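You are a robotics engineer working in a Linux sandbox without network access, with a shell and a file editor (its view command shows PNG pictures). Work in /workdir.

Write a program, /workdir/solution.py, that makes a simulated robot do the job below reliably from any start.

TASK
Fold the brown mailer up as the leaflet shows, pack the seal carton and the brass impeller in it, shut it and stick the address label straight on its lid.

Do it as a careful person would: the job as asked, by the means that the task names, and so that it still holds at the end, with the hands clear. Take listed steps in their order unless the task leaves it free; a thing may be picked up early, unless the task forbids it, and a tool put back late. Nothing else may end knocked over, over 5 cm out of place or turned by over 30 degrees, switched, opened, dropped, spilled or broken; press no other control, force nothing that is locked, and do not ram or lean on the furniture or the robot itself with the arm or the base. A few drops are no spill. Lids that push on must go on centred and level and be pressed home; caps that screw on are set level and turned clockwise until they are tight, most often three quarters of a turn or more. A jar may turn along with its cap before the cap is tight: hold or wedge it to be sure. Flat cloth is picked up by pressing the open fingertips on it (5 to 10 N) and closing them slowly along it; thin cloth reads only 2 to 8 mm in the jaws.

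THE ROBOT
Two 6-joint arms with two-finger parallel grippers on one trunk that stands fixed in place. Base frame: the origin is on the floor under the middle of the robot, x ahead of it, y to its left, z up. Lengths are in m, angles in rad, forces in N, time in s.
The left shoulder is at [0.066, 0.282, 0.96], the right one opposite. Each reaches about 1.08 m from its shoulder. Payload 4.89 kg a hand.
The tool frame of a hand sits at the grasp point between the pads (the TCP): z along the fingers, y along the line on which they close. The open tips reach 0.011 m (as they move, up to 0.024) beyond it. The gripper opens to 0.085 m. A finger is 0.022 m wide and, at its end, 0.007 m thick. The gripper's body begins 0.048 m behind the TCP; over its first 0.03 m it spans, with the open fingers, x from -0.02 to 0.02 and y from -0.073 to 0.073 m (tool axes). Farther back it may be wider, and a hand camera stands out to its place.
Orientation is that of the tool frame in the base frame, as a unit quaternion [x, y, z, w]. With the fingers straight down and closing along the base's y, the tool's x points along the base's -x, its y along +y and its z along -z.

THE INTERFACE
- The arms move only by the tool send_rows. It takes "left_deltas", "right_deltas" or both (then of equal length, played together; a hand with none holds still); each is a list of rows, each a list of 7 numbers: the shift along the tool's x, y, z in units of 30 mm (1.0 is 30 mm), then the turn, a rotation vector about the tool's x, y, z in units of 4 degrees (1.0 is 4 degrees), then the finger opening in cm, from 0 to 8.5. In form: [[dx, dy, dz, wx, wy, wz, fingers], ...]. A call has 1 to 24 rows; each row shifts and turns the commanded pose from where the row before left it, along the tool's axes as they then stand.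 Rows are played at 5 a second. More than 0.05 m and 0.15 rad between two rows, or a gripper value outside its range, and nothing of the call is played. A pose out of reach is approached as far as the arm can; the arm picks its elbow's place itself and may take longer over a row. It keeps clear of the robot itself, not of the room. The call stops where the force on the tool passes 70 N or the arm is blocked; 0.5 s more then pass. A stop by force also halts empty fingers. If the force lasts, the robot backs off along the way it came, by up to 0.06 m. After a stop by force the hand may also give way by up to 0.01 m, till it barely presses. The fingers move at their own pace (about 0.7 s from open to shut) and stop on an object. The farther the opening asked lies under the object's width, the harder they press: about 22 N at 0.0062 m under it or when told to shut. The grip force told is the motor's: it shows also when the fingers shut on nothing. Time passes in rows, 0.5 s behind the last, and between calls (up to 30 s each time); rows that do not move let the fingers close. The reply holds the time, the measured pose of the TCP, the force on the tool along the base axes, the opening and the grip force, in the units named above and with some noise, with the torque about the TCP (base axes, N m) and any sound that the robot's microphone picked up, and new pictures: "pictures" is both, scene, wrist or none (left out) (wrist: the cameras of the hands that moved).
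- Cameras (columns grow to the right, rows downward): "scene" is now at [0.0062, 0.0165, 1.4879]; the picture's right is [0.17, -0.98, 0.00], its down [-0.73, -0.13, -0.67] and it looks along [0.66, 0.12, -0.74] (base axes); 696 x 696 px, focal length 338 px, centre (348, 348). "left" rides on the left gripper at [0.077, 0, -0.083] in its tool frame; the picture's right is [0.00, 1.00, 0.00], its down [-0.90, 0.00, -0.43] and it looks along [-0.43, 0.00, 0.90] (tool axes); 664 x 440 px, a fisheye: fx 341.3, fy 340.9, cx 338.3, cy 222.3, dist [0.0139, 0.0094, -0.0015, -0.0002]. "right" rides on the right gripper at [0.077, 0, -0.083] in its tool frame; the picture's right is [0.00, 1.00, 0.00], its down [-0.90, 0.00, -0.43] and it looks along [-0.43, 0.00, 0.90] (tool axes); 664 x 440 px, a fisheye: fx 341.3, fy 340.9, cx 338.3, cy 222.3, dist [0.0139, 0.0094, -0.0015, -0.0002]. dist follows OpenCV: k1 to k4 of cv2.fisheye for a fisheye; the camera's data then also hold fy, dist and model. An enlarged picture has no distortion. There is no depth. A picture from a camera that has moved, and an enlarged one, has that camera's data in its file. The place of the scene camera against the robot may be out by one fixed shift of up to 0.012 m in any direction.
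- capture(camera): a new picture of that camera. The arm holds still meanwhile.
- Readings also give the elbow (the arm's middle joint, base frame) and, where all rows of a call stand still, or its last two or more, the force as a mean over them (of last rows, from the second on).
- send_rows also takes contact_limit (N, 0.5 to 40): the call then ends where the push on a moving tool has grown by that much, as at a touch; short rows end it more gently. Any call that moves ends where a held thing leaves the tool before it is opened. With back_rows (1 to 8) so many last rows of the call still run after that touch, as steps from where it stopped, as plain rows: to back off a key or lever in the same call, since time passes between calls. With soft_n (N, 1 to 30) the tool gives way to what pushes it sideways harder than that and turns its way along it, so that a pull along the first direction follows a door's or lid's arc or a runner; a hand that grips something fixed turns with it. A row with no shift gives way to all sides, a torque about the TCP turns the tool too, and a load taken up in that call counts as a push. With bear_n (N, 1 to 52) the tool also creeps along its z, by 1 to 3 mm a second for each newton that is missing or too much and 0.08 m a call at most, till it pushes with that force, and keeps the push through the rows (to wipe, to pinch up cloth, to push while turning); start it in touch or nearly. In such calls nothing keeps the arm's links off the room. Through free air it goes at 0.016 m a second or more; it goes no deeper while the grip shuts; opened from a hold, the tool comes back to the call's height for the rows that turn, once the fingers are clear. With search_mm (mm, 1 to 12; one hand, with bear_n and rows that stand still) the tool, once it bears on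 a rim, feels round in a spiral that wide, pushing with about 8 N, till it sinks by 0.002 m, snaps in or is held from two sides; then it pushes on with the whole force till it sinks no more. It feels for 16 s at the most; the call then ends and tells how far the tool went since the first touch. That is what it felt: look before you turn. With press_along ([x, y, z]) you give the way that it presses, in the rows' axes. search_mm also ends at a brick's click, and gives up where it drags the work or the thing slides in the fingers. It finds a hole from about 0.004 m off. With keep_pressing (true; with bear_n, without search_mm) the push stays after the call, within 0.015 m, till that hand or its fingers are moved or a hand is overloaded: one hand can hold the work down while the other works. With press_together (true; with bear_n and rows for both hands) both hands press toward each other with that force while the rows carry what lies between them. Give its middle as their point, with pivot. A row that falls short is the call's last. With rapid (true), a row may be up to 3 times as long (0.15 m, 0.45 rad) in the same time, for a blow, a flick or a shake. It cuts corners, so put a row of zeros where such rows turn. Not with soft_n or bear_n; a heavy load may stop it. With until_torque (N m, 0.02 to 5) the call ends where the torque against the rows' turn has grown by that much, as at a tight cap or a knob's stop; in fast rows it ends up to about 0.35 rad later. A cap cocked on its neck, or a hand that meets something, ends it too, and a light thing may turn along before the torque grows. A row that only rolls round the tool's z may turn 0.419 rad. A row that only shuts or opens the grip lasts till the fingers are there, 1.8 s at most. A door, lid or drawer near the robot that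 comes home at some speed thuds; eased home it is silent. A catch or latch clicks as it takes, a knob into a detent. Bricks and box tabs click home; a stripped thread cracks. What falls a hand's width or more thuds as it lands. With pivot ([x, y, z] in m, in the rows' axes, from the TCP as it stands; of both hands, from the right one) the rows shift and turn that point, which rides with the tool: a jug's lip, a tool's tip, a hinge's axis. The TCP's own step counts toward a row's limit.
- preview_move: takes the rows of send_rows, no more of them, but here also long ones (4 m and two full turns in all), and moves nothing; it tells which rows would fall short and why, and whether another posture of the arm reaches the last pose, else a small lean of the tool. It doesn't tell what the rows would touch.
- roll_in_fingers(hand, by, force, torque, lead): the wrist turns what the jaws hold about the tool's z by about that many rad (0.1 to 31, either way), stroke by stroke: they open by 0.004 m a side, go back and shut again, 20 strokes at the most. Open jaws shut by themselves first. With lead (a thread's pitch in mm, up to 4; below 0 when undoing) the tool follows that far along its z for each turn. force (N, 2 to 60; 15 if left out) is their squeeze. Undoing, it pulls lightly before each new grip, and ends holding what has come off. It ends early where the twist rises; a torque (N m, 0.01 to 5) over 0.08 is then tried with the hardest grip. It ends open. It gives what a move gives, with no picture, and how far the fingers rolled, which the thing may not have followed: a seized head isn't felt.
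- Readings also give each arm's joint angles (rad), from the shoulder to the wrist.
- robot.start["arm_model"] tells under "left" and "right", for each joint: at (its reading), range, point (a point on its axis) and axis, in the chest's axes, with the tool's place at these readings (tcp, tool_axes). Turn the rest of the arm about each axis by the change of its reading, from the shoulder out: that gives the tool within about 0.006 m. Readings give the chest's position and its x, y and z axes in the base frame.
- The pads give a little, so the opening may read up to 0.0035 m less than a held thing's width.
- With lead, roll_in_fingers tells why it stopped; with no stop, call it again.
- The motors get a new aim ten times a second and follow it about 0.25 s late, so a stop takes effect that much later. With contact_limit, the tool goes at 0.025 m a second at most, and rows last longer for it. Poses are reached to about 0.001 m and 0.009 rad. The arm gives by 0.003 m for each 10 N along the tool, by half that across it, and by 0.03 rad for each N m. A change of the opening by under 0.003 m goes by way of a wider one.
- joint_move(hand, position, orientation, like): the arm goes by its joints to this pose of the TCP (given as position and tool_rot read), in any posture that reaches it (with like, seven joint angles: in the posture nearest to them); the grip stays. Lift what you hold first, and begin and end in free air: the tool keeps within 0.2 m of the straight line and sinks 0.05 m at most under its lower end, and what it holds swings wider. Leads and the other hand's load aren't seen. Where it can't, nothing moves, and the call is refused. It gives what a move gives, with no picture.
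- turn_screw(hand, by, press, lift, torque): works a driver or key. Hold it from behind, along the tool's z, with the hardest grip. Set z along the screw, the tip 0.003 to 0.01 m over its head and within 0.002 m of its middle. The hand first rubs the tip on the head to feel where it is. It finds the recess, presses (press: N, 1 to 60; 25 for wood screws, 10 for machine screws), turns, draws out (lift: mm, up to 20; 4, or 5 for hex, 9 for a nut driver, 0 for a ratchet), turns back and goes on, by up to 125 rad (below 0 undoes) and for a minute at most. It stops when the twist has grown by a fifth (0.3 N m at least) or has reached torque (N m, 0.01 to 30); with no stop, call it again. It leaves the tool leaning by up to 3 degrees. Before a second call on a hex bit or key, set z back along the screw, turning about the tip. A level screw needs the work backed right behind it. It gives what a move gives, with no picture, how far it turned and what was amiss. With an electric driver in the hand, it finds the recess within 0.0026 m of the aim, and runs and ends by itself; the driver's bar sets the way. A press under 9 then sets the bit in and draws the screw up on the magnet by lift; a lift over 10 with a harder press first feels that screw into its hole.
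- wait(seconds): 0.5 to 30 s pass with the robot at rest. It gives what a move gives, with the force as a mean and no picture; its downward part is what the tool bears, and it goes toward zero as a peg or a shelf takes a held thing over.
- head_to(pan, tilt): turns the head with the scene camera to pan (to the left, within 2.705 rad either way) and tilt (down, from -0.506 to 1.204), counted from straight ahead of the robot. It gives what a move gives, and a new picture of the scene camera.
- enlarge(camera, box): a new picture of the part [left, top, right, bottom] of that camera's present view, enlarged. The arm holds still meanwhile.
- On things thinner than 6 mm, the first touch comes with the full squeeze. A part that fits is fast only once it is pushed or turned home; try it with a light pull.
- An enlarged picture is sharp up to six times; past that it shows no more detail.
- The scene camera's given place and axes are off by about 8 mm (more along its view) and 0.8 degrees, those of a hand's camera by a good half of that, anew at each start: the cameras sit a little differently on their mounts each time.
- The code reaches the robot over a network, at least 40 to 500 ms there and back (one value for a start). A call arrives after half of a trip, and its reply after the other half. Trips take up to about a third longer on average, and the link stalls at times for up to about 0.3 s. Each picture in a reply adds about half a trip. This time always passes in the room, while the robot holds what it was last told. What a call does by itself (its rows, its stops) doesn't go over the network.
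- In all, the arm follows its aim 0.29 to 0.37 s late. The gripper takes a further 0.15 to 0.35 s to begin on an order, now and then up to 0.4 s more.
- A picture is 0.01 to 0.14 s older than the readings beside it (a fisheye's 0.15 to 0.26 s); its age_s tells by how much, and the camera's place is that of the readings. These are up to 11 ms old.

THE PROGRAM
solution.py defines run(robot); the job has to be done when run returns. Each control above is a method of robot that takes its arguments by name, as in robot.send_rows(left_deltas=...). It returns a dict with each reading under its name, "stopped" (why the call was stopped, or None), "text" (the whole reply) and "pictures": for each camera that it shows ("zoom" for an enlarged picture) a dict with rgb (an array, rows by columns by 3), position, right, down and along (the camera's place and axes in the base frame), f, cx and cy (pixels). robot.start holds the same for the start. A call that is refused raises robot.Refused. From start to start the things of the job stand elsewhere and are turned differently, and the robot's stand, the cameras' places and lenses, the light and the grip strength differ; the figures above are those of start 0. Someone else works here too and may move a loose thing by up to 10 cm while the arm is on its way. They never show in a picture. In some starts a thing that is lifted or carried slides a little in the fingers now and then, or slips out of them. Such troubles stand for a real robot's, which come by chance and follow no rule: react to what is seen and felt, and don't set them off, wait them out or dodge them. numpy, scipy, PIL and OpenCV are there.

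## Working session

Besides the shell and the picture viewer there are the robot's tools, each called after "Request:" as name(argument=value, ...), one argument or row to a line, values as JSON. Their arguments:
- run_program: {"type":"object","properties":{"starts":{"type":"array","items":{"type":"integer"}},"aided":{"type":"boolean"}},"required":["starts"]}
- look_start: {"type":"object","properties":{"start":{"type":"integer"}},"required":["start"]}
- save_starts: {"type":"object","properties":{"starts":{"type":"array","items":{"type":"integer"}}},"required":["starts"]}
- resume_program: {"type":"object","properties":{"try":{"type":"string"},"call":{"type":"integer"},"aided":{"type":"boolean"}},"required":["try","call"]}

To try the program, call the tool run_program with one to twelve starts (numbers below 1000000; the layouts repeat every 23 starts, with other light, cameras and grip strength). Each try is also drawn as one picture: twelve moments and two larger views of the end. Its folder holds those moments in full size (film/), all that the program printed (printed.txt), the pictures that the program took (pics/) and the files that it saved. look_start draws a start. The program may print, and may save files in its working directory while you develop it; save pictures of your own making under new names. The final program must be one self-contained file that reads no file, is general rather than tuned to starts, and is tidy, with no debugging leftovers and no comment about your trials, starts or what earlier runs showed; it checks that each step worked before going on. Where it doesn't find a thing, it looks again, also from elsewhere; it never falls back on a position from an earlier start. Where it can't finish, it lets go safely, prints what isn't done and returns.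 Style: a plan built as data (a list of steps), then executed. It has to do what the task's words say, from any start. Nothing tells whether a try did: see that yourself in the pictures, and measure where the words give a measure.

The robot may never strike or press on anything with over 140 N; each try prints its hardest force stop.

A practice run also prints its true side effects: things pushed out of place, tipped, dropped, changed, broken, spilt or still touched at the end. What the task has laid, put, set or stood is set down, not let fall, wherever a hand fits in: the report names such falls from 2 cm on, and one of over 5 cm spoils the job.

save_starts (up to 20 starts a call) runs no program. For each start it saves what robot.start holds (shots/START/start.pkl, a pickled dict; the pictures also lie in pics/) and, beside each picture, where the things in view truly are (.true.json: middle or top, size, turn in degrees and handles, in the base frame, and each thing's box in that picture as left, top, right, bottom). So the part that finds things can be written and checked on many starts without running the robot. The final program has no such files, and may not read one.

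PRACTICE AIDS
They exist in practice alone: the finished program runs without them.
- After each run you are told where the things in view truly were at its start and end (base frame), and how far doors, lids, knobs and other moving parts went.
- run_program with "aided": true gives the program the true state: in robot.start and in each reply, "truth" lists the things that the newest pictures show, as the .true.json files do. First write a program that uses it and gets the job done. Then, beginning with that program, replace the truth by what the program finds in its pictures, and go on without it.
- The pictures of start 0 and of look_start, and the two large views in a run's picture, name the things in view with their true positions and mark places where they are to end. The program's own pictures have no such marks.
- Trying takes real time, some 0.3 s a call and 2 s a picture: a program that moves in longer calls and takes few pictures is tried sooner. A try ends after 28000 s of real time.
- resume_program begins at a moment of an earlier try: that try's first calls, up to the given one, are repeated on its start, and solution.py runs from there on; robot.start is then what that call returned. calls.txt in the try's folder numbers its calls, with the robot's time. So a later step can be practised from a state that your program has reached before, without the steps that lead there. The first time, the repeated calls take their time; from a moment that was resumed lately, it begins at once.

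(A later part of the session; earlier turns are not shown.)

```bash
cd /workdir && sed -n 420,816p dev/steps.py
```

```text
    arms, held = job.arms, holds_part(job)
    if held:
        arms.go('right', but(put, dz=-4), contact_limit=4)
    arms.go('right', opened(but(arms.aim('right'), dz=1), max(put[6] + 17, arms.aim('right')[6])), still=2)
    return held


def see_part(job, look):
    """Draw the hand back and look where the part has come to lie."""
    arms = job.arms
    job.places[look].update(zip('xy', arms.frame.point(arms.aim('right')[:3])))
    arms.go('right', drawn_back(arms.aim('right'), max(110 - arms.aim('right')[2], 10)), still=2)
    found = job.find(look, [job.eyes.take('right')], 120)
    arms.go('right', in_lane(arms.aim('right'), z=110), ASIDE)
    if not found:
        job.find_anywhere(look)


def carry_aside(job, look, grip):
    """Take what is held to a free spot within easy reach."""
    x, y, _ = job.arms.frame.local([*job.table.spot_for(look, job.box)[0], 0])
    carry(job, in_lane(grip, dz=30), but(grip, x=x, y=y, dz=30), but(grip, x=x, y=y, dz=14))
    set_down(job, but(grip, x=x, y=y))
    see_part(job, look)


def make_room(job, look):
    """Put a part down near at hand and out of the blank's way, unless it lies so already."""
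    job.arms.frame = Frame(job.table.edge.origin[0] + 80, 50)
    if job.table.spot_for(look, job.box)[1] > 60:
        carry_aside(job, look, pick_up(job, look))
    return job.table.spot_for(look, job.box)[1] <= 60


def pack(job, look):
    """Pick a part up, carry it low to the tray, set it down inside and look that it lies there."""
    arms, grip = job.arms, pick_up(job, look)
    if grip[4:6].any() or grip[6] > 50:
        carry_aside(job, look, grip)
        return False
    put = but(IN_TRAY[look], gap=grip[6])
    carry(job, in_lane(grip, dz=30), but(put, x=max(grip[0], LANE), dz=30))
    job.find_box()
    carry(job, but(put, x=190, dz=30))
    carry(job, but(put, x=165, z=84), but(put, z=84), but(put, z=22))
    if set_down(job, put) and look is CARTON:
        nudge = but(arms.aim('right'), x=-41, z=21, lx=22, gap=60)
        arms.go('right', nudge, step=10, still=1)
        arms.go('right', but(nudge, x=-20, z=60, lx=10), but(nudge, x=-20, z=70, lx=0))
    see_part(job, look)
    job.find_box()
    x, y, _ = local_place(job, look)
    return abs(x) < 70 and abs(y) < 40


# ---------------------------------------------------------------- the lid

def on_lid(job, p):
    """Pose p, given for a lid that stands upright on y = 0 and z = 0, on the lid as it stands."""
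    back = job.box['back']
    hinge = vec(0, 56.5 + 62.9 * cosd(back), 1.5 + 62.9 * sind(back))
    return swung(but(p, dy=hinge[1], dz=hinge[2]), hinge, [back + job.box['lid'] - 90, 0, 0])


def wing_grip(job, angle, gap=0, away=0):
    """The hand on a wing that stands at this angle to the lid."""
    return on_lid(job, swung(drawn_back(pose(108, 0, 44, az=0, lx=50, gap=gap), away), vec(81.8, 0, 0), [0, 0, -angle]))


def tuck_grip(job, angle, gap=0, away=0):
    """The hand on the tuck flap, which stands at this angle to the lid."""
    return on_lid(job, swung(drawn_back(pose(36, 0, 132, az=0, lx=45, gap=gap), away), vec(0, 0, 109.6), [angle, 0, 0]))


BESIDE_LID = pose(230, 20, 190, az=-30, lx=40, gap=45)


def take_wing(job, hand):
    """Grip a wing of the lid, as it stands."""
    angle = job.box.get(f'{hand} wing', 0)
    go(job, hand, BESIDE_LID, wing_grip(job, angle, 45, 70), wing_grip(job, angle, 45))
    go(job, hand, wing_grip(job, angle, 14), still=1)
    go(job, hand, wing_grip(job, angle), still=3)
    if holds_card(job, hand):
        return True
    go(job, hand, wing_grip(job, angle, 45), still=2)
    go(job, hand, wing_grip(job, angle, 45, 70), BESIDE_LID)
    job.find_box({f'{hand} wing': 0, 'lid': 0})
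    return False


def fold_tuck(job):
    """Swing the tuck flap forward, then bend it further between the open fingers."""
    def jaws(front, up, behind):
        return on_lid(job, pose(15, (behind - front) / 2, 109.6 + up, az=0, lx=45, gap=front + behind))

    arms, start = job.arms, job.box.get('tuck', 0)
    arms.go('right', but(BESIDE_LID, z=230))
    if start < 30:
        arms.go('right', tuck_grip(job, start, 45, 70), tuck_grip(job, start, 45))
        arms.go('right', tuck_grip(job, start, 14), still=1)
        arms.go('right', tuck_grip(job, start), still=3)
        arms.go('right', *(tuck_grip(job, a) for a in np.linspace(start, 82, 6)[1:]), still=5)
        arms.go('right', *(tuck_grip(job, a) for a in (62, 43)))
        arms.go('right', tuck_grip(job, 43, 24), still=2)
        arms.go('right', tuck_grip(job, 43, 24, 65))
    arms.go('right', but(jaws(22, 66, 16), dx=45), jaws(22, 52, 16), jaws(29, 25, 9), jaws(32, 6, 6),
            jaws(32, -6 - 4 * job.attempt, 2), step=15, still=2)
    arms.go('right', jaws(32, 6, 6), jaws(30, 30, 12), step=15)
    arms.go('right', but(jaws(30, 30, 12), x=140), BESIDE_LID)
    return job.find_box({'tuck': 60})['tuck'] > 48


def swing_wings(job):
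    """Swing each wing in while the other hand holds the lid, and let both go."""
    wings = {f'{hand} wing': 54 for hand in HANDS}
    for hand in HANDS[::-1]:
        go(job, hand, *(wing_grip(job, a) for a in range(15, 106, 15)), still=2)
        go(job, hand, *(wing_grip(job, a) for a in (88, 71, 54)))
    job.arms.move(both(wing_grip(job, 54, 24)), still=2)
    job.arms.move(both(wing_grip(job, 54, 24, 55), wing_jaws(job, 24, 95, 16)))
    box = job.find_box(wings)
    return min(box[wing] for wing in wings) > 35


def wing_jaws(job, front, out, behind):
    """The fingertips that far in front of and behind the lid, and that far out from a wing's crease."""
    return on_lid(job, pose(81.8 + out, (behind - front) / 2, 56, az=0, lx=65, gap=front + behind))


def pinch_wings(job):
    """Fold the wings flat onto the lid between the fingers: they spring back to stand square."""
    def path(*stops): return {hand: [sided(hand, wing_jaws(job, *s)) for s in stops] for hand in hands}

    arms, wings = job.arms, {f'{hand} wing': 93 for hand in HANDS}
    hands = [hand for hand in HANDS if job.box[f'{hand} wing'] < 86] or HANDS
    arms.move(path((24, 70, 16), (24, 34, 16)))
    arms.move(path((27, 12, 13), (30, -4, 10), (30, -18, 4), (26, -28, 3)), step=12)
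    arms.move(path((14, -30, 2.5)), step=15, still=1)
    arms.move(path((7.5 - job.attempt, -30, 1.5)), still=4 + 10 * job.attempt)
    arms.move(path((14, -30, 4), (28, -26, 6), (32, -10, 10), (30, 10, 12), (30, 60, 12), (24, 95, 16)), step=15)
    box = job.find_box(wings)
    return min(box[wing] for wing in wings) >= 86 - 4 * job.attempt


def behind_lid(lid, gap, below, lift=0, lean=0, tilt=0):
    """The open hand astride the tuck's crease, its rear fingertip on the lid that far below it."""
    hinge = vec(np.interp(lid, [0, 25], [62, 57]), 64.4)
    touch = hinge + (109.6 - below) * vec(-sind(lid), cosd(lid)) + 1.5 * vec(cosd(lid), sind(lid))
    y, z = touch - gap / 2 * vec(cosd(tilt), sind(tilt))
    return pose(20, y, z + lift + 11 * sind(lean), az=0, lx=lean, ly=-tilt, gap=gap)


def astride(lid, tuck, below):
    """Lid and tuck flap between the fingers, the flap bent to that angle."""
    half = 90 - tuck / 2
    return behind_lid(lid, 2 * (below * sind(half) + 1.5 * cosd(half)), below, tilt=lid - half)


def shut_lid(job):
    """Hold the tray down, swing the lid over with the tuck flap bent in between the fingers, and press it home."""
    arms, holding = job.arms, pose(98, 0, 76, az=0, lx=22)
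    arms.move({'left': [mirrored(p) for p in (pose(170, 0, 140, az=0, lx=35), but(holding, z=100), holding)],
               'right': [pose(170, 40, 190, az=0, lx=45, gap=52), pose(110, 45, 235, az=0, lx=45, gap=80)]})
    if not arms.press('left', 15):
        return False
    if job.box['lid'] < 25:
        arms.go('right', behind_lid(-12, 80, 10, 50, 40, -10), behind_lid(-12, 80, 10, 0, 40, -10))
        arms.go('right', behind_lid(5, 80, 10, 0, 35, -14), behind_lid(25, 80, 12, 0, 20, -18),
                behind_lid(45, 80, 16, tilt=-20), step=18)
    else:
        arms.go('right', behind_lid(45, 80, 16, 60, tilt=-20), behind_lid(45, 80, 16, tilt=-20), step=25)
    arms.go('right', behind_lid(45, 72, 26, tilt=-24),
            *(astride(*a) for a in ((45, 56, 38), (45, 70, 39), (45, 82, 39), (46, 93, 39), (48, 104, 38))),
            behind_lid(52, 40, 36, tilt=19), step=15, still=1)
    arms.go('right', *(behind_lid(lid, 40, below, tilt=tilt) for lid, below, tilt in (
        (60, 36, 26), (66, 35, 26), (72, 33, 17), (78, 32, 7), (85, 32, -6))), step=8)
    for lid in (90, 94, 97):
        arms.go('right', behind_lid(lid, 40, 32, tilt=-16), step=4, still=2)
        if arms.force('right')[2] > 12:
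            break
    arms.wait(3)
    arms.go('right', but(arms.aim('right'), dz=15), step=3)
    arms.move({'right': [but(arms.aim('right'), dz=70), SIDE_VIEW],
               'left': [but(arms.aim('left'), dz=30), mirrored(SIDE_VIEW)]})
    return is_shut(job)


SIDE_VIEW = pose(215, -10, 140, az=0, lx=48, gap=85)


def is_shut(job):
    """Look across the top of the mailer: no card may show where an open lid would be."""
    def outline(lid): return view.outline(mailer({**box, 'lid': lid}, view.place()[0]))

    job.arms.move(both(SIDE_VIEW), still=2)
    job.box['back'] = 90
    job.find_box({'lid': 90, 'tuck': 88})
    view = job.eyes.take('right')
    box = fit(MAILER, {**job.box, 'lid': 90}, [view], {'x': 2, 'y': 2, 'yaw': 1})[1]
    shut = grown(outline(90), 1)
    job.box['lid'] = next((lid for lid in (0, 20, 45, 65, 78) if view.warm[outline(lid) > shut].mean() > 0.5), 90)
    return job.box['lid'] == 90


# ---------------------------------------------------------------- the label

LABEL_PLACE, LID_TOP, TILE, CORNER = vec(19.5, -2.5), 65.5, 31.7, vec(33, 16)


def by_corner(x, y, z, pitch, gap=0):
    """Holding the label by its front left corner; its front third hinges at y and z, and its middle is at x."""
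    shut = pose(x - CORNER[0], y - CORNER[1] * cosd(pitch), z + CORNER[1] * sind(pitch), az=-180, ly=pitch - 90)
    return opened(shut, gap)


def face_label(job, picture):
    """Of the label's four ways round, take the one that has the feeder's body behind it."""
    state, behind = job.places[LABEL], table_grid(-35, 35, 68, 88, 5, LABEL.height) - TABLE * UP
    state['yaw'] = min(state['yaw'] + vec(0, 90, -90), key=lambda yaw: abs(yaw) / 200 + picture.read(
        picture.table, frame_of({**state, 'yaw': yaw}).point(behind)).mean())


def peel_label(job):
    """Grip a free corner of the label and peel it off its backing from the side."""
    arms, box = job.arms, job.arms.frame

    def corner(gap=0): return by_corner(0, -TILE / 2, LABEL.height, 32, gap)

    def peeled(first, second=0, third=0):
        return but(swung(corner(), vec(-TILE / 2, 0, LABEL.height), [0, first, 0]),
                   dx=TILE * (2 - cosd(second) - cosd(third)), dz=TILE * (sind(second) + sind(third)))

    def seen_from(view):
        arms.frame = frame_of(job.places[LABEL])
        arms.go('left', view, still=2)
        picture = job.eyes.take('left')
        if not job.find(LABEL, [picture], 130):
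            arms.frame = box
            job.find_anywhere(LABEL)
            return False
        face_label(job, picture)
        before, arms.frame = arms.frame, frame_of(job.places[LABEL])
        return np.linalg.norm(arms.frame.origin - before.origin) < 12 and abs(arms.frame.yaw - before.yaw) < 10

    if not all(map(seen_from, (pose(0, -50, 175, az=-170, ly=-25, gap=46), but(drawn_back(corner(46), 65), dz=25)))):
        arms.frame = box
        return False
    arms.go('left', drawn_back(corner(46), 40))
    arms.go('left', corner(46), step=15, still=1)
    arms.go('left', corner(10), still=1)
    arms.go('left', corner(), still=4)
    for angles in ((10,), (20,), (24,), (24, 4), (24, 8), (24, 14), (24, 22), (24, 24, 5), (24, 24, 12), (24, 24, 24)):
        if not ease(arms, 'left', peeled(*angles)):
            arms.go('left', opened(arms.aim('left'), 30), still=2)
            arms.go('left', drawn_back(arms.aim('left'), 60))
            arms.frame = box
            return False
    arms.go('left', but(peeled(24, 24, 24), dz=20), but(corner(), dz=120), step=20)
    arms.frame = box
    return see_held_label(job)


def ease(arms, hand, goal):
    """Go to a pose against glue, giving it time to yield. True if the hand got there."""
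    for _ in range(8):
        stopped = arms.go(hand, goal, swing=4, still=3, contact_limit=5)
        for _ in range(8):
            if np.linalg.norm(arms.force(hand)) > 5:
                arms.wait(2)
        if not stopped:
            return True
    return False


def see_held_label(job):
    """Let the label hang straight down and measure how it sits in the fingers."""
    job.arms.go('left', pose(-220, -30, 165, az=-180), still=4)
    job.held = dict(hand=job.arms.measured('left', 0), beside=CORNER[0], beyond=CORNER[1] + TILE / 2, askew=0, swing=0)
    picture = job.eyes.close_up(held_label(job.held, None)[0], margin=50)
    agreement, seen = fit(HELD_LABEL, job.held, [picture], dict(beside=6, beyond=6, askew=8, swing=4),
                          reaches=(36, 20, 12, 7, 4, 4))
    if agreement > 0.6:
        job.held = seen
    return picture.pale[picture.outline(held_label(job.held, None)) > 0].mean() > 0.5


def lay_label(job):
    """Lower the label onto its far edge, lay it down, pin it with the other hand and let go."""
    def tilted(angle, gap=0):
        grip = by_corner(0, TILE * (1.5 - 2 * cosd(angle)), LID_TOP + 2 * TILE * sind(angle), 35, gap)
        grip = but(grip, dx=CORNER[0] - job.held['beside'], dy=CORNER[1] + TILE / 2 - job.held['beyond'])
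        return but(swung(grip, np.zeros(3), [0, 0, -job.held['askew']]), dx=LABEL_PLACE[0], dy=LABEL_PLACE[1])

    arms, pin = job.arms, pose(LABEL_PLACE[0] + 28, LABEL_PLACE[1], LID_TOP, az=0, lx=35)
    job.find_box()
    arms.go('left', but(tilted(50), dx=-150, dz=70), but(tilted(50), dx=-60, dz=40), but(tilted(50), dz=25), still=2)
    arms.go('left', *map(tilted, (52, 45, 37, 30, 22, 15, 7, 0)), step=6, still=1)
    arms.go('right', but(pin, x=120, dz=40), but(pin, dz=30), but(pin, dz=13))
    pinned = arms.press('right', 8)
    for gap in (4, 8, 14):
        arms.go('left', tilted(0, gap), still=3)
    arms.go('left', drawn_back(tilted(0, 14), 45), step=5)
    arms.go('left', drawn_back(tilted(0, 14), 80), mirrored(ASIDE))
    arms.go('right', but(pin, dz=15))
    return pinned


def press_label(job):
    """Press the label on all over, and look that it lies straight on a lid that is still shut."""
    arms, pressed = job.arms, []
    for i, j in ((0, 0), (0, 1), (1, 1), (1, 0), (1, -1), (0, -1), (-1, -1), (-1, 0), (-1, 1)):
        spot = pose(*(LABEL_PLACE + TILE * vec(i, j)), LID_TOP, az=0, lx=10)
        arms.go('right', but(arms.aim('right'), z=LID_TOP + 14), but(spot, dz=14), but(spot, dz=7))
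        pressed.append(arms.go('right', but(spot, dz=-15), contact_limit=8))
    arms.go('right', but(arms.aim('right'), z=LID_TOP + 30), SIDE_VIEW)
    shut = is_shut(job)
    job.places[LABEL] = {**job.box, **dict(zip('xy', arms.frame.point([*LABEL_PLACE, 0]))), 'z': LID_TOP}
    picture = job.eyes.close_up(label(job.places[LABEL], None)[0])
    agreement, job.places[LABEL] = fit(LABEL_ON_CARD, job.places[LABEL], [picture], {'x': 10, 'y': 10, 'yaw': 8})
    x, y, yaw = local_place(job, LABEL)
    return all(pressed) and shut and agreement > 0.7 and abs(yaw) < 5 and np.hypot(*(LABEL_PLACE - (x, y))) < 12


def clear_hands(job):
    """Take both hands up and aside, and feel that they touch nothing."""
    job.arms.move(both(but(ASIDE, z=220, gap=60)), still=2)
    return all(np.linalg.norm(job.arms.force(hand)) < 5 for hand in HANDS)


def let_go(job):
    """Set down what is carried, open the fingers and take the hands up and away."""
    arms = job.arms
    if holds_part(job):
        arms.go('right', but(arms.aim('right'), z=3), contact_limit=4)
    for hand in HANDS:
        arms.resync(hand, turned=True)
        arms.go(hand, opened(arms.aim(hand), min(arms.gap(hand) + 14, 85)), still=2)
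        arms.go(hand, drawn_back(arms.aim(hand), 70), contact_limit=20)
        arms.go(hand, but(arms.aim(hand), z=max(arms.aim(hand)[2], 200)), contact_limit=20)


# ---------------------------------------------------------------- the plan

# A step whose check fails is tried again, beginning `back` steps earlier.
Step = namedtuple('Step', 'what action arguments tries back', defaults=((), 3, 0))

PLAN = [
    Step('find the things on the table', survey),
    Step('put the seal carton within easy reach', make_room, (CARTON,), tries=5),
    Step('put the brass impeller within easy reach', make_room, (IMPELLER,), tries=5),
    Step('slide the blank to the edge of the table', slide_blank, tries=9),
    Step('raise the back wall', raise_back, back=1),
    Step('raise the front wall', raise_front),
    Step('hold the front wall with the right hand', hold_front, ('right',)),
    Step('fold the left ears', fold_ears, ('left',)),
    Step('hold the front wall with the left hand', hold_front, ('left',)),
    Step('fold the right ears', fold_ears, ('right',)),
    Step('set the back wall upright', right_back_wall),
    Step('roll and lock the right side wall', roll_side, ('right',), tries=1),
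    Step('change hands on the front wall', hold_front, ('right',)),
    Step('roll and lock the left side wall', roll_side, ('left',), tries=1),
    Step('push the tray onto the table', push_inland, ('right',), tries=1),
    Step('press the right side wall home', seat_wall, ('right',)),
    Step('press the left side wall home', seat_wall, ('left',)),
    Step('pack the seal carton', pack, (CARTON,), tries=5),
    Step('pack the brass impeller', pack, (IMPELLER,), tries=5),
    Step('hold the lid by its left wing', take_wing, ('left',)),
    Step('fold the tuck flap', fold_tuck),
    Step('take the right wing', take_wing, ('right',)),
    Step('swing the wings in', swing_wings, tries=1),
    Step('crease the wings', pinch_wings),
    Step('shut the lid', shut_lid),
    Step('peel the label off the feeder', peel_label, tries=6),
    Step('lay the label on the lid', lay_label, tries=1),
    Step('press the label on', press_label, tries=1),
    Step('take the hands away', clear_hands),
]


def run(robot):
    job, failures, at = Job(robot), [0] * len(PLAN), 0
    try:
        while at < len(PLAN):
            step, job.attempt = PLAN[at], failures[at]
            if step.action(job, *step.arguments):
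                at += 1
                continue
            failures[at] += 1
            if failures[at] >= step.tries:
                raise Failed('its check failed')
            at -= step.back
        print('The mailer is folded, packed, shut and labelled.')
    except (Failed, robot.Refused) as reason:
        print(f'Could not {PLAN[at].what}: {reason}. Not done: {"; ".join(step.what for step in PLAN[at:])}.')
        with contextlib.suppress(Failed, robot.Refused):
            let_go(job)
```

```bash
cd /workdir && cat dev/see.py dev/route.py
```

```text
# ---------------------------------------------------------------- shapes of the things

def rectangle(x0, x1, y0, y1): return [(x0, y0), (x1, y0), (x1, y1), (x0, y1)]


def blank_panels():
    """name: (panel it hangs on, outline, a point of the crease, direction of the crease)"""
    ear = vec((89.9, 59.3), (139, 59.3), (141.7, 62), (141.7, 101), (119, 115), (89.9, 117))
    wing = vec((81.8, 120.3), (99.8, 126.6), (118.6, 142), (135.2, 167.3), (135.2, 203.5), (81.8, 222))
    tuck = [(-77, 229), (77, 229), (77, 268), (71.5, 278.5), (61, 284.7), (-61, 284.7), (-71.5, 278.5), (-77, 268)]
    panels = {'floor': (None, rectangle(-93.2, 93.2, -56.5, 56.5), (0, 0), (1, 0)),
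              'front': ('floor', rectangle(-89.9, 89.9, -119.4, -56.5), (0, -56.5), (-1, 0)),
              'back': ('floor', rectangle(-89.9, 89.9, 56.5, 119.4), (0, 56.5), (1, 0)),
              'lid': ('back', rectangle(-81.8, 81.8, 119.4, 229), (0, 119.4), (1, 0)),
              'tuck': ('lid', tuck, (0, 229), (1, 0))}
    for side, s in zip(HANDS, (-1, 1)):
        for name, parent, outline in (
                ('front ear', 'front', ear * (1, -1)), ('back ear', 'back', ear), ('wing', 'lid', wing),
                ('outer', 'floor', rectangle(93.2, 156.3, -57.8, 57.8)),
                ('top', side + ' outer', rectangle(156.3, 163.2, -54.5, 54.5)),
                ('inner', side + ' top', [(163.2, -54), (224.4, -51), (224.4, 51), (163.2, 54)])):
            panels[f'{side} {name}'] = parent, vec(*outline) * (s, 1), (s * outline[0][0], 0), (0, -s)
    return panels


PANELS = blank_panels()
LABEL_OUTLINE = rectangle(-47.5, 47.5, -47.5, 47.5)


def frame_of(state): return Frame(state['x'], state['y'], state['yaw'])
def at_height(outline, z): return np.c_[outline, np.full(len(outline), z)]


def mailer(state, eye):
    """The faces that the panels turn towards the eye; state holds the place and the angle of each crease."""
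    frame = frame_of(state)
    placed, faces = {None: (frame.axes, frame.point([0, 0, 1.5]))}, []
    for name, (parent, outline, pivot, crease) in PANELS.items():
        axes, origin = placed[parent]
        fold, pivot = turn(vec(*crease, 0) * state.get(name, 0)), vec(*pivot, 0)
        axes, origin = placed[name] = axes @ fold, origin + axes @ (pivot - fold @ pivot)
        side = np.tanh((eye - origin - axes[:, :2] @ outline[0]) @ axes[:, 2] / 20)
        faces.append(at_height(outline, 1.5 * side) @ axes.T + origin)
    return faces


def carton(state, eye):
    """The printed field on its top."""
    return [frame_of(state).point(at_height(rectangle(-20.5, 20.5, -32, 32), 19))]


def impeller(state, eye):
    ring = np.c_[cosd(np.arange(0, 360, 20)), sind(np.arange(0, 360, 20))]
    return [frame_of(state).point(at_height(r * ring, z)) for r, z in ((26, 2), (24, 9), (19, 17))]


def label(state, eye):
    return [frame_of(state).point(at_height(LABEL_OUTLINE, state['z']))]


def held_label(state, eye):
    """The label in the fingers: its middle lies beside and beyond their tips, and it may be askew or swung."""
    flat = at_height(LABEL_OUTLINE, 0) @ turn_z(state['askew']).T + (state['beside'], state['beyond'], 0)
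    axes = tool_axes(state['hand']) @ turn([90, 0, 0]) @ turn([0, 180, 0]) @ turn([state['swing'], 0, 0])
    return [state['hand'][:3] + flat @ axes.T]


# ---------------------------------------------------------------- seeing

class Picture:
    """A picture, its colours measured against those of the table top."""

    def __init__(self, data, camera, mounts, table_colours):
        self.data, self.camera, self.mounts = data, camera, mounts
        rgb = cv2.GaussianBlur(np.asarray(data['rgb'], np.float32), (0, 0), 1.0) + 2
        if camera not in table_colours:
            table_colours[camera] = self.table_colour(rgb)
        red, green, blue = np.moveaxis(rgb / table_colours[camera], 2, 0)
        r, b = np.log(red / green), np.log(blue / green)
        self.yellow, self.light = (red + green) / 2 - blue, green
        self.table = (r < 0.12) & (abs(b - r / 4) < 0.13) & (green > 0.25)
        self.card = (r > 0.24) & (r < 0.62) & (b < r / 2 - 0.2) & (b > -0.36)
        self.orange = (r > 0.62) & (b < -0.2)
        self.brass = (r < 0.62) & (b < -0.36)
        plain = (r > 0.12) & (abs(b - r / 2) < 0.2)
        self.white, self.dark = plain & (green > 1.1), ~self.table & (green < 0.6) & (b > 0)
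        self.warm = self.card | self.orange | self.brass
        self.pale = ~self.warm & ~self.dark & (~self.table | (green > 1.3))

    def table_colour(self, rgb):
        colours = self.read(rgb, table_grid(640, 1000, -300, 500, 6)).reshape(-1, 3)
        colours = colours[colours[:, 1] > 45]
        tint = np.log(colours / colours[:, 1:2]) @ [2, 0, 1]
        return np.median(colours[tint < np.percentile(tint, 40)], axis=0)

    def place(self):
        """The camera's place and axes, set right by what is known of its mount."""
        axes, error = np.array([self.data[k] for k in ('right', 'down', 'along')]).T, self.mounts[self.camera]
        return 1000 * vec(*self.data['position']) + axes @ error[:3], axes @ turn(error[3:])

    def project(self, points):
        (eye, axes), d = self.place(), self.data
        x, y, z = np.moveaxis((points - eye) @ axes, -1, 0)
        scale = 1 / np.maximum(z, 1)
        if d.get('dist') is not None:
            r = np.hypot(x, y) + 1e-9
            angle = np.arctan2(r, z)
            scale = angle * np.polyval([*d['dist'][::-1], 1], np.minimum(angle, 1.5) ** 2) / r
        fy = d['fy'] if d.get('dist') is not None else d['f']
        return np.stack([d['cx'] + d['f'] * scale * x, d['cy'] + fy * scale * y], -1) - 0.5

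    def read(self, layer, points): return sample(layer, self.project(points))

    def outline(self, faces):
        """Pixels covered by the faces."""
        mask = np.zeros(self.table.shape, np.uint8)
        for face in faces:
            rim = np.linspace(face, np.roll(face, -1, 0), 4, endpoint=False, axis=1).reshape(-1, 3)
            rim = [np.round(np.clip(self.project(rim), -3e3, 3e3) * 8).astype(np.int32)]
            cv2.polylines(cv2.fillPoly(mask, rim, 1, shift=3), rim, True, 1, shift=3)
        return mask


def sample(layer, pixels):
    return cv2.remap(layer.astype(np.float32), np.clip(pixels, -3e3, 3e3).astype(np.float32), None, cv2.INTER_LINEAR)


def table_grid(x0, x1, y0, y1, step, z=0):
    """A grid of points at height z over the table."""
    x, y = np.meshgrid(np.arange(x0, x1 + step / 2, step), np.arange(y0, y1 + step / 2, step), indexing='ij')
    return np.dstack([x, y, np.full(x.shape, TABLE + z)])


def grown(mask, pixels):
    return cv2.dilate(mask.astype(np.uint8), cv2.getStructuringElement(cv2.MORPH_ELLIPSE, (2 * pixels + 1,) * 2))


# How a thing looks. search() uses likeness, ring and surround; fit() uses spacing, inside and contrast.
Look = namedtuple('Look', 'shape height size likeness ring surround spacing inside contrast',
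                  defaults=(10, None, 2, None, None))
MAILER = Look(mailer, 3, 380, lambda p: 1. * p.card - p.table,
              spacing=4, inside=lambda p: p.card, contrast=lambda p: p.yellow)
CARTON = Look(carton, 19, 54, lambda p: 2. * p.pale - 1, ring=4, surround=lambda p: 1. * p.warm - p.pale)
IMPELLER = Look(impeller, 8, 60, lambda p: 1. * p.brass - p.table - p.card - p.white - p.orange)
LABEL = Look(label, 75, 85, lambda p: 1. * p.white - p.dark - 0.2 * p.table,
             inside=lambda p: p.white, contrast=lambda p: p.light)
HELD_LABEL = LABEL._replace(shape=held_label, inside=lambda p: p.pale & (p.light > 0.8),
                            contrast=lambda p: cv2.GaussianBlur(1. * (p.pale & (p.light > 0.8)), (0, 0), 1.5))
LABEL_ON_CARD = LABEL._replace(inside=lambda p: ~p.card & ~p.table & (p.light > 1),
                               contrast=lambda p: p.light - 3 * p.yellow)


def search(look, state, picture, reach, yaws, step):
    """Lay the thing's stencil over the picture within reach of its supposed place. Gives the best score and state."""
    n, m = int(look.size / step), int(reach / step)
    x, y, span = state['x'], state['y'], (n + m) * step
    pixels = picture.project(table_grid(x - span, x + span, y - span, y + span, step, look.height))
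    within = sample(look.likeness(picture), pixels)
    around = sample(look.surround(picture), pixels) if look.surround else -within
    eye, best = picture.place()[0], (-np.inf, state)
    for yaw in yaws:
        stencil = np.zeros((2 * n + 1,) * 2, np.uint8)
        for face in look.shape({**state, 'yaw': yaw}, eye):
            cast = eye + (face - eye) * (eye[2] - TABLE - look.height) / (eye[2] - face[:, 2:])
            cv2.fillPoly(stencil, [np.round(((cast[:, 1::-1] - (y, x)) / step + n) * 8).astype(np.int32)], 1, shift=3)
        ring = grown(stencil, int(round(look.ring / step))) - stencil
        scores = sum(cv2.matchTemplate(layer, np.float32(part / part.sum() / 2), cv2.TM_CCORR)
                     for layer, part in ((within, stencil), (around, ring)))
        _, score, _, (j, i) = cv2.minMaxLoc(scores)
        if score > best[0]:
            best = score, {**state, 'x': x + (i - m) * step, 'y': y + (j - m) * step, 'yaw': yaw}
    return best


Edges = namedtuple('Edges', 'mix normals seen against')


def seen_edges(look, state, picture, reach):
    """Seek the thing's outline across the place where it is supposed to be.

    For each point found: its mix of the shape's corners, the outline's normal and the distance along it.
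    Also counts the points at which the picture plainly shows something else."""
    faces = look.shape(state, picture.place()[0])
    corners, mask = np.vstack(faces), picture.outline(faces)
    stations, first = [], 0
    for face in faces:
        u, v = picture.project(face).T
        sense, ring = np.sign(u @ np.roll(v, -1) - v @ np.roll(u, -1)), first + np.arange(len(face))
        for a, b in zip(ring, np.roll(ring, -1)):
            count = int(np.linalg.norm(corners[a] - corners[b]) / look.spacing)
            stations += [(a, b, (i + 1) / (count + 1), sense) for i in range(count)]
        first += len(face)
    a, b, t, sense = np.array(stations).T
    a, b = np.eye(len(corners))[a.astype(int)], np.eye(len(corners))[b.astype(int)]
    mix = a + t[:, None] * (b - a)
    pixels = picture.project(mix @ corners)
    along = picture.project((mix + 0.01 * (b - a)) @ corners) - pixels
    normals = along[:, ::-1] * (1, -1) * (sense / (np.linalg.norm(along, axis=1) + 1e-9))[:, None]

    def across(layer, offsets): return sample(layer, pixels[:, None] + normals[:, None] * vec(*offsets)[:, None])

    free = (across(1 - mask, (3, 5, 7)).min(1) > 0.9) & (across(mask, (-2, -4)).min(1) > 0.9)
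    offsets, each = np.arange(-reach, reach + 0.1, 0.5), np.arange(len(mix))
    inside, contrast = look.inside(picture), look.contrast(picture)
    drop = across(contrast, offsets - 1) - across(contrast, offsets + 1)
    valid = (across(inside, offsets - 3) > 0.5) & (across(contrast, offsets + 3) < 0.6 * across(contrast, offsets - 3))
    peak = np.clip(np.argmax(drop * valid, axis=1), 1, len(offsets) - 2)
    before, top, after = (drop[each, peak + k] for k in (-1, 0, 1))
    found = free & valid[each, peak] & (top > np.maximum(before, after))
    shift = offsets[peak] + 0.25 * (after - before) / np.maximum(2 * top - before - after, 1e-6)
    wrong = (across(picture.table, (-4, -6)).min(1) > 0.5) | (across(inside, (5, 7)).min(1) > 0.5)
    return Edges(mix[found], normals[found], ((pixels * normals).sum(1) + shift)[found], (free & wrong & ~found).sum())


def fit(look, state, pictures, loose, cameras=(), reaches=(20, 12, 7, 4, 4)):
    """Fit the entries of state named in loose (name: likely error), and the cameras' mounts, to the outlines.

    Gives the share of the outline that agrees, in the picture where it is least, and the state."""
    state, mounts, n = dict(state), pictures[0].mounts, len(loose)
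    spread = np.concatenate([list(loose.values())] + [MOUNT_ERROR[c] for c in cameras])
    prior = np.concatenate([[state.get(k, 0.) for k in loose], np.zeros(6 * len(cameras))])
    values = np.concatenate([prior[:n]] + [mounts[c] for c in cameras])

    def misses(values):
        state.update(zip(loose, values))
        mounts.update(zip(cameras, values[n:].reshape(-1, 6)))
        return [(p.project(e.mix @ np.vstack(look.shape(state, p.place()[0]))) * e.normals).sum(1) - e.seen
                for p, e in zip(pictures, edges)]

    for reach in reaches:
        edges = [seen_edges(look, state, p, reach) for p in pictures]
        miss = np.concatenate(misses(values))
        slopes = np.array([(np.concatenate(misses(values + d)) - miss) / 1e-3 for d in np.diag(1e-3 * spread)]).T
        change = np.zeros(len(values))
        for _ in range(8):
            weighted = slopes.T / (1 + ((miss + slopes @ change) / (reach / 3)) ** 2) ** 2 / 4
            pull = weighted @ miss + (values - prior) / spread
            change = -np.linalg.solve(weighted @ slopes + np.eye(len(values)), pull)
        values = values + change * spread
        final = misses(values)
    return min((abs(miss) < 3).sum() / max(len(miss) + e.against, 40) for miss, e in zip(final, edges)), state


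def swept(state, picture, crease):
    """The state with that angle of the crease which covers the most card and the least table."""
    likeness, eye = MAILER.likeness(picture), picture.place()[0]
    angles = np.arange(-10, 125, 5)
    scores = [(picture.outline(mailer({**state, crease: a}, eye)) * likeness).sum() - 20 * abs(a - state[crease])
              for a in angles]
    return {**state, crease: float(angles[np.argmax(scores)])}


def table_edge(pictures):
    """The near edge of the table as a frame at y = 0, from pictures taken over the table; None if it isn't seen."""
    grid = table_grid(480, 720, -250, 450, 2)
    green = np.max([p.read(p.table, grid) for p in pictures], axis=0) > 0.5
    green = cv2.morphologyEx(green.astype(np.uint8), cv2.MORPH_OPEN, np.ones((7, 3)))
    x, y = grid[green.argmax(0), 0, 0][green.any(0)] - 1, grid[0, green.any(0), 1]
    lines = [abs(x - slope * y - offset) < 2.5
             for slope in np.arange(-0.1, 0.1, 0.004) for offset in range(500, 700, 2)]
    on_line = max(lines, key=np.sum)
    if on_line.sum() < 80:
        return None
    slope, offset = np.polyfit(y[on_line], x[on_line], 1)
    return Frame(offset, 0, -np.degrees(slope))


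MOUNT_ERROR = {'scene': vec(6, 6, 15, .5, .5, .5), 'left': vec(3, 3, 5, .3, .3, .3), 'right': vec(3, 3, 5, .3, .3, .3)}


class Eyes:
    """Takes pictures and keeps what is known about the three cameras."""

    def __init__(self, robot):
        self.robot, self.colours = robot, {}
        self.mounts = {camera: np.zeros(6) for camera in MOUNT_ERROR}
        first = robot.start['pictures'].get('scene')
        self.scene = self.wrap(first, 'scene') if first else self.take('scene')

    def wrap(self, data, camera): return Picture(data, camera, self.mounts, self.colours)

    def take(self, camera):
        picture = self.wrap(self.robot.capture(camera=camera)['pictures'][camera], camera)
        if camera == 'scene':
            self.scene = picture
        return picture

    def close_up(self, points, margin=18):
        """An enlarged picture of the scene round these points."""
        pixels, size = self.scene.project(points), self.scene.table.shape[0]
        half = int(np.clip(np.ptp(pixels, axis=0).max() / 2 + margin, 58, size / 2))
        u, v = (int(np.clip(c, half, size - half)) for c in (pixels.min(0) + pixels.max(0)) / 2)
        reply = self.robot.enlarge(camera='scene', box=[u - half, v - half, u + half, v + half])
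        return self.wrap(reply['pictures']['zoom'], 'scene')


# ---------------------------------------------------------------- room on the table

MIDDLE = vec(0, 60)
NOTCH_PAIRS = vec(((-1, 1), (1, 1)), ((-1, 1), (1, -1)), ((-1, -1), (1, 1))) * (141.7, 57.8)
RIM = np.vstack([np.linspace(outline, np.roll(outline, -1, 0), 2, endpoint=False).reshape(-1, 2)
                 for name, (_, outline, _, _) in PANELS.items()
                 if name.split()[-1] in ('front', 'tuck', 'ear', 'wing', 'inner')])
HAND_ROOM = vec((-240, 0), (-270, 80), (-285, 150), (-240, 200), (-140, 290))
RADIUS = {CARTON: 43, IMPELLER: 26}
OVERHANG, LAST_PULL = 22, 25


def place_of(state): return vec(state['x'], state['y'], state['yaw'])
def to_shoulder(hand, xy): return vec(60, 420 if hand == 'left' else -420) - xy


def overreach(hand, xy):
    """How far a place lies beyond the reach of an upright hand."""
    return np.linalg.norm(to_shoulder(hand, xy), axis=-1) - 900


def lean_for(hand, xy):
    """The lean towards the shoulder that brings a place within the hand's reach."""
    way = to_shoulder(hand, xy)
    return way / np.linalg.norm(way) * np.interp(overreach(hand, xy), [0, 45, 85, 119, 144], [0, 10, 20, 30, 40])


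def laid(points, places):
    """Table coordinates of the blank's points when it lies at these places (x, y, yaw)."""
    x, y, yaw = np.moveaxis(places, -1, 0)[..., None]
    return np.stack([x + points[:, 0] * sind(yaw) + points[:, 1] * cosd(yaw),
                     y - points[:, 0] * cosd(yaw) + points[:, 1] * sind(yaw)], -1)


def between(start, end, count):
    """Places on the way from start to end, the blank's middle going straight."""
    def offset(place): return laid(MIDDLE[None], place * (0, 0, 1))[..., 0, :] @ np.eye(2, 3)

    way = np.linspace(start + offset(start), end + offset(end), count, axis=-2)
    return way - offset(way)


class Table:
    """The table's near edge and what room there is on it."""

    def __init__(self, edge, pictures, blank, places):
        self.edge, self.places, grid = edge, places, table_grid(300, 1300, -600, 700, 4)
        free = edge.local(grid)[..., 1] < 12
        for look, radius in RADIUS.items():
            free |= np.linalg.norm(grid[..., :2] - place_of(places[look])[:2], axis=-1) < radius + 12
        for p in pictures:
            covered = grown(p.outline(mailer(blank, p.place()[0])), 5) & ~p.dark
            free |= p.read(p.table | covered, grid) > 0.5
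        taken = cv2.morphologyEx((~free).astype(np.uint8), cv2.MORPH_OPEN, np.ones((3, 3)))
        outside, inside = (cv2.distanceTransform(cells, cv2.DIST_L2, 5) for cells in (1 - taken, taken))
        self.clearance = 4 * (outside - inside)

    def room(self, xy, without=None):
        """The distance to whatever stands on the table, the mailer and the given part aside."""
        cells = np.clip(np.round((xy - (300, -600)) / 4), 0, vec(*self.clearance.shape) - 1).astype(int)
        parts = [np.linalg.norm(xy - place_of(self.places[look])[:2], axis=-1) - radius
                 for look, radius in RADIUS.items() if look is not without]
        return np.min([self.clearance[cells[..., 0], cells[..., 1]], *parts], axis=0)

    def inland(self, xy): return (xy - self.edge.origin[:2]) @ self.edge.axes[:2, 1]
    def to_feeder(self, xy): return np.linalg.norm(xy - frame_of(self.places[LABEL]).point([0, 25, 0])[:2], axis=-1)

    def spot_for(self, look, box):
        """A free spot for a part, within easy reach and far to the right, and by how much it beats the part's place."""
        def cost(xy): return xy[..., 1] + 2 * np.maximum(overreach('right', xy) + 85, 0) + 0.05 * xy[..., 0]

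        spots = table_grid(600, 950, -400, 0, 8)[..., :2].reshape(-1, 2)
        corners = np.vstack(mailer(box, np.zeros(3)))[:, :2]
        free = np.min([self.room(spots, without=look) - 52, self.inland(spots) - 75,
                       np.linalg.norm(spots[:, None] - corners, axis=-1).min(1) - 70], axis=0)
        best = spots[np.argmin(cost(spots) - 10 * np.minimum(free, 0))]
        return best, cost(place_of(self.places[look])[:2]) - cost(best)

    def working_place(self, along, inland=OVERHANG):
        """Places of a blank that lies square to the edge, that far along it to the left."""
        middle = self.edge.origin - along[..., None] * self.edge.axes[:, 0] + inland * self.edge.axes[:, 1]
        return middle * (1, 1, 0) + (0, 0, self.edge.yaw)

    def stroke_costs(self, start, end):
        """How awkward it is to slide the blank from start to end, for each pair of notches."""
        def short(values, wanted): return (np.maximum(wanted - values, 0) ** 2).mean(-1)

        way = between(start, end, 8)
        common = (20 + short(self.room(laid(RIM, way)).min(-1), 28)
                  + short(self.inland(laid(MIDDLE[None], way))[..., 0], 70) + np.abs(end - start) @ (0.03, 0.03, 0.05))
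        costs = []
        for pair in NOTCH_PAIRS:
            tips = laid(pair + 12 * np.sign(pair), way)
            line = tips[..., 0, :] - tips[..., 1, :]
            tips = np.where((line[..., 4, 1] > 0)[..., None, None, None], tips, tips[..., ::-1, :])
            line = tips[..., 0, :] - tips[..., 1, :]
            cost = common + 20 * short(-abs(np.degrees(np.arctan2(line[..., 0], line[..., 1]))), -72)
            cost = cost + 8 * short(self.inland(tips).min(-1), 28)
            for i, hand in enumerate(HANDS):
                beyond = overreach(hand, tips[..., i, :])
                cost = cost + 8 * short(-beyond, -115) + 0.01 * short(-beyond, 0)
                cost = cost + 3 * short(self.to_feeder(tips[..., i, :]), 140)
            costs.append(cost)
        advance = self.inland(laid(NOTCH_PAIRS[0], start)) - self.inland(laid(NOTCH_PAIRS[0], end))
        sideways = abs(end - start)[..., 1:2]
        costs[0] = costs[0] + 5 * short(advance, 0) + short(1.5 * advance.mean(-1, keepdims=True) + 20, sideways)
        return np.stack(costs, -1)

    def route(self, start):
        """The best way to a working place at the edge, found by sampling.

        Gives the pair of notches and the end of its first stroke, and whether that stroke is also the last."""
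        chance, best = np.random.default_rng(0), (np.inf,)
        for stops in range(4):
            turning = np.linspace(start[2], 0, stops + 1)[1:]
            centre = vec(50, *np.ravel([(self.edge.origin[0] + 160, 50, yaw) for yaw in turning]))
            spread = vec(70, *(60, 80, 40) * stops)
            for _ in range(4 + 8 * stops):
                samples = centre + spread * chance.normal(size=(300, len(centre)))
                goal, ready = self.working_place(samples[:, 0]), self.working_place(samples[:, 0], OVERHANG + LAST_PULL)
                places = [np.tile(start, (300, 1)), *np.swapaxes(samples[:, 1:].reshape(300, stops, 3), 0, 1), ready]
                strokes = [self.stroke_costs(a, b) for a, b in zip(places, places[1:])]
                cost = (sum(s[:, 1:].min(1) + 40 for s in strokes[:-1]) + strokes[-1][:, 0]
                        + (samples[:, 0] - 50) ** 2 / 250
                        + 0.3 * np.maximum(120 - self.to_feeder(laid(HAND_ROOM, goal)).min(-1), 0) ** 2
                        + np.maximum(30 - self.room(laid(RIM, goal)).min(-1), 0) ** 2)
                order = np.argsort(cost)
                i, elite = order[0], samples[order[:20]]
                if cost[i] < best[0]:
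                    pair, end = (1 + strokes[0][i, 1:].argmin(), places[1][i]) if stops else (0, goal[i])
                    best = cost[i], pair, end, not stops
                centre, spread = elite.mean(0), 1.2 * elite.std(0) + 1
            if best[0] < 100 + 70 * stops:
                break
        return NOTCH_PAIRS[best[1]], best[2], best[3]
```

```bash
cd /workdir && cat dev/hook.py mk.sh res.sh lg.sh; cat dev/loc2.py; wc -l dev/rep.py dev/rep2.py
```

```text
# ---------------------------------------------------------------- development log
import time, traceback, pickle, base64, sys
np.set_printoptions(precision=1, suppress=True, linewidth=220)
STOP_AFTER, RESUME, LOG, TRUE, JOB = 99, None, [], {}, []


def note(*a):
    LOG.append(' '.join(str(x) for x in a))
    if 'LOCAL' in globals(): print(LOG[-1], flush=True)
    else: open('log.txt', 'w').write('\n'.join(LOG) + '\n')


def short(n): return ''.join(w[0] for w in n.split()).upper() if ' ' in n else n[0].upper() + n[1]
TRUE_NAMES = {'front': 'front wall', 'back': 'back wall', 'tuck': 'tuck flap', 'wing': 'lid wing', 'outer': 'outer wall', 'top': 'wall top', 'inner': 'inner wall'}
def true_angle(c): return TRUE.get('brown mailer ' + ' '.join(c.split()[:-1] + [TRUE_NAMES.get(c.split()[-1], c.split()[-1])]), {}).get('now')


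def box_error(state):
    t = TRUE.get('brown mailer')
    if not t: return str(place_of(state))
    e = frame_of(state).local(1000 * vec(*t['centre']))
    return 'true-est(%.1f %.1f z%.1f yaw %.1f tilt %s)' % (*e, (t['yaw'] + 90 - state['yaw'] + 180) % 360 - 180, t['tilt'])


class Spy:
    def __init__(s, robot): s.r, s.start, s.Refused, s.n, s.seen, s.t = robot, robot.start, robot.Refused, 0, set(), 0
    def __getattr__(s, name):
        def call(**k):
            r = getattr(s.r, name)(**k); s.n += 1; s.t = r.get('time_s', s.t)
            TRUE.update({t['name']: t for t in r.get('truth') or []})
            if name == 'send_rows':
                t = [l for l in r['text'].split('time_s')[0].strip().split('\n') if l and 'changed by as much' not in l]
                t += [l for l in r['text'].split('time_s')[-1].split('\n')[1:] if l and not l.startswith(('left_', 'right_', 'chest', 'head pan', 'left joints', 'right joints', 'stops so far'))]
                if r['stopped'] and not t and 'as much' not in r['stopped']: t = [r['stopped']]
                t = [l for l in t if not (l.startswith('hardest') and l in s.seen)]; s.seen |= set(t)
                if t: note('    c%d !!' % s.n, ' | '.join(t)[:230])
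                if VERBOSE and JOB:
                    a = JOB[0].arms; a.reading = r
                    note('      c%d' % s.n, *[h[0].upper() + str(a.at(h)[:3]) + ' F' + str(a.force(h)) + ' g%.1f' % a.gap(h) for h in HANDS if h + '_deltas' in k], 'touch' if r['stopped'] else '')
            return r
        return call


VERBOSE = 'LOCAL' not in globals()
plain_fit, plain_find, plain_run = fit, Job.find, run


def fit(look, state, pictures, loose, *a, **k):
    q, s = plain_fit(look, state, pictures, loose, *a, **k)
    if look is MAILER:
        note('    fit c%d q%.2f' % (JOB[0].robot.n, q), box_error(s), *['%s %.0f/%s' % (short(c), s[c], '%.0f' % true_angle(c) if true_angle(c) is not None else '?') for c in loose if c in PANELS])
    elif look is HELD_LABEL: note('    held label q%.2f' % q, {k: round(s[k], 1) for k in loose})
    else:
        t = TRUE.get('address label'); note('    label fit q%.2f' % q, place_of(s), t and (t['centre'], t['yaw'], t['tilt'], t['foot_top_z']))
    return q, s


def find(self, look, pictures, reach):
    ok = plain_find(self, look, pictures, reach); t = TRUE.get({CARTON: 'seal carton', IMPELLER: 'brass impeller', LABEL: 'address label'}[look])
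    note('    find c%d' % self.robot.n, look.shape.__name__, ok, place_of(self.places[look]) if ok else '', 'true', t and vec(1000 * t['centre'][0], 1000 * t['centre'][1], t['yaw']))
    return ok
Job.find = find
plain_init = Job.__init__
def init(self, robot): plain_init(self, robot); JOB[:] = [self]; RESUME and restore(self)
Job.__init__ = init
LOOKS = {'c': CARTON, 'i': IMPELLER, 'l': LABEL}


def state_of(job):
    r = lambda v: [round(float(x), 3) for x in v]
    return dict(box={k: round(float(v), 2) for k, v in job.box.items()}, places={k: {a: round(float(b), 2) for a, b in job.places[v].items()} for k, v in LOOKS.items() if v in job.places},
                mounts={k: r(v) for k, v in job.eyes.mounts.items()}, colours={k: r(v) for k, v in job.eyes.colours.items()}, target={k: r(v) for k, v in job.arms.target.items()},
                edge=r([*job.table.edge.origin[:2], job.table.edge.yaw]), frame=r([*job.arms.frame.origin[:2], job.arms.frame.yaw]))


def restore(job):
    S = RESUME[1]; job.box = S['box']; job.places = {LOOKS[k]: v for k, v in S['places'].items()}
    job.eyes.mounts.update({k: vec(*v) for k, v in S['mounts'].items()}); job.eyes.colours.update({k: vec(*v) for k, v in S['colours'].items()})
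    job.arms.target = {k: vec(*v) for k, v in S['target'].items()}; job.arms.frame = Frame(*S['frame'])
    job.table = Table.__new__(Table); job.table.edge = Frame(*S['edge']); job.eyes.take('scene')


STATES = []
def logged(i, step):
    def action(job, *a):
        if RESUME and i < RESUME[0]: return True
        if i > STOP_AFTER: raise SystemExit
        if job.table:
            STATES.append(repr((i, job.robot.n, job.attempt, state_of(job))))
            if 'LOCAL' in globals(): LOCAL(i, job)
            else: open('states.txt', 'w').write('\n'.join(STATES) + '\n')
        ok = 'raised'
        try:
            ok = step.action(job, *a); return ok
        finally:
            A = {c: true_angle(c) for c in PANELS if c != 'floor' and true_angle(c) is not None}
            note('%d %s: %s c%d t%.0f' % (i, step.action.__name__, ok, job.robot.n, job.robot.t), *['%s=%.0f' % (short(c), v) for c, v in A.items() if abs(v) > 2 and not (i > 13 and abs(v - 90) < 3)])
            if not ok or ok == 'raised': BRIEF.append('%d:%s' % (i, step.action.__name__))
    return step._replace(action=action)
BRIEF = []
PLAN = [logged(i, s) for i, s in enumerate(PLAN)]


def run(robot):
    spy = Spy(robot); TRUE.update({t['name']: t for t in robot.start.get('truth') or []})
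    try: plain_run(spy)
    except SystemExit: pass
    except Exception: note(traceback.format_exc()); print(traceback.format_exc()[-600:])
    print('repeats', *BRIEF)
#!/bin/bash
cat dev/core.py dev/see.py dev/route.py dev/steps.py dev/hook.py > solution.py
[ -n "$1" ] && echo "$1" >> solution.py
python3 -c "import ast;ast.parse(open('solution.py').read())"
#!/bin/bash
# res.sh RUN START OLD_STEP NEW_STEP STOP_AFTER ["extra"] : build for resume; prints call number
python3 - "$@" <<'P'
import sys,subprocess
run,start,old,new,stop=sys.argv[1:6]; extra=sys.argv[6] if len(sys.argv)>6 else ''
st=[eval(l) for l in open(f'/workdir/runs/{run}_start{start}/states.txt').read().strip().split('\n')]
i,call,att,S=[s for s in st if s[0]==int(old)][0]
subprocess.run(['./mk.sh',f'RESUME=({new},{S!r}); STOP_AFTER={stop}\n{extra}'],cwd='/workdir'); print('call',call)
P
#!/bin/bash
# lg.sh run start [from-step]
grep -v "^      c" runs/$1_start$2/log.txt | grep -v "as much as was asked" | awk -v f=${3:-0} 'BEGIN{on=(f==0)} {if(on)print} $1==f-1 && $2 ~ /:$/ {on=1}' | cut -c1-${4:-170}
"python3 dev/loc2.py START [from_step] [to_step] [extra kwargs]"
import sys,pickle,os,cv2,numpy as np; sys.path.insert(0,'/workdir/dev')
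import rep2
s=int(sys.argv[1]); a=int(sys.argv[2]) if len(sys.argv)>2 else 0; b=int(sys.argv[3]) if len(sys.argv)>3 else 99
src=''.join(open('/workdir/dev/'+f).read() for f in ['core.py','see.py','route.py','steps.py','hook.py']); open('/tmp/whole.py','w').write(src)
def LOCAL(i,job):
    if job.attempt==0 and i>a:
        p,r.pics=r.pics,[]; pickle.dump((r,ns['state_of'](job),job.table.__dict__ if 0 else None),open('/tmp/st_%d_%d.pkl'%(s,i),'wb')); r.pics=p
ns={'LOCAL':LOCAL}; exec(compile(src,'/tmp/whole.py','exec'),ns); ns['STOP_AFTER']=b; ns['VERBOSE']=bool(os.environ.get('V'))
if a:
    r,S,_=pickle.load(open('/tmp/st_%d_%d.pkl'%(s,a),'rb')); ns['RESUME']=(a,S); r.start={**r.reply(None),'pictures':{}}; r.peak=0
else: r=rep2.Cam(start=s,**eval('dict(%s)'%(sys.argv[4] if len(sys.argv)>4 else '')))
ns['run'](r)
print('peak %.0f N, %.0f s'%(r.peak,r.d.time),'feeder moved %.0f'%(1000*np.linalg.norm(r.body('label feeder')[0][:2]-r.items['label feeder'][:2])))
os.makedirs('/tmp/p%d'%s,exist_ok=True)
for f in os.listdir('/tmp/p%d'%s): os.remove('/tmp/p%d/'%s+f)
for i,p in enumerate(r.pics): cv2.imwrite('/tmp/p%d/%03d.png'%(s,i),p[:,:,::-1])
  230 dev/rep.py
   81 dev/rep2.py
  311 total
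```

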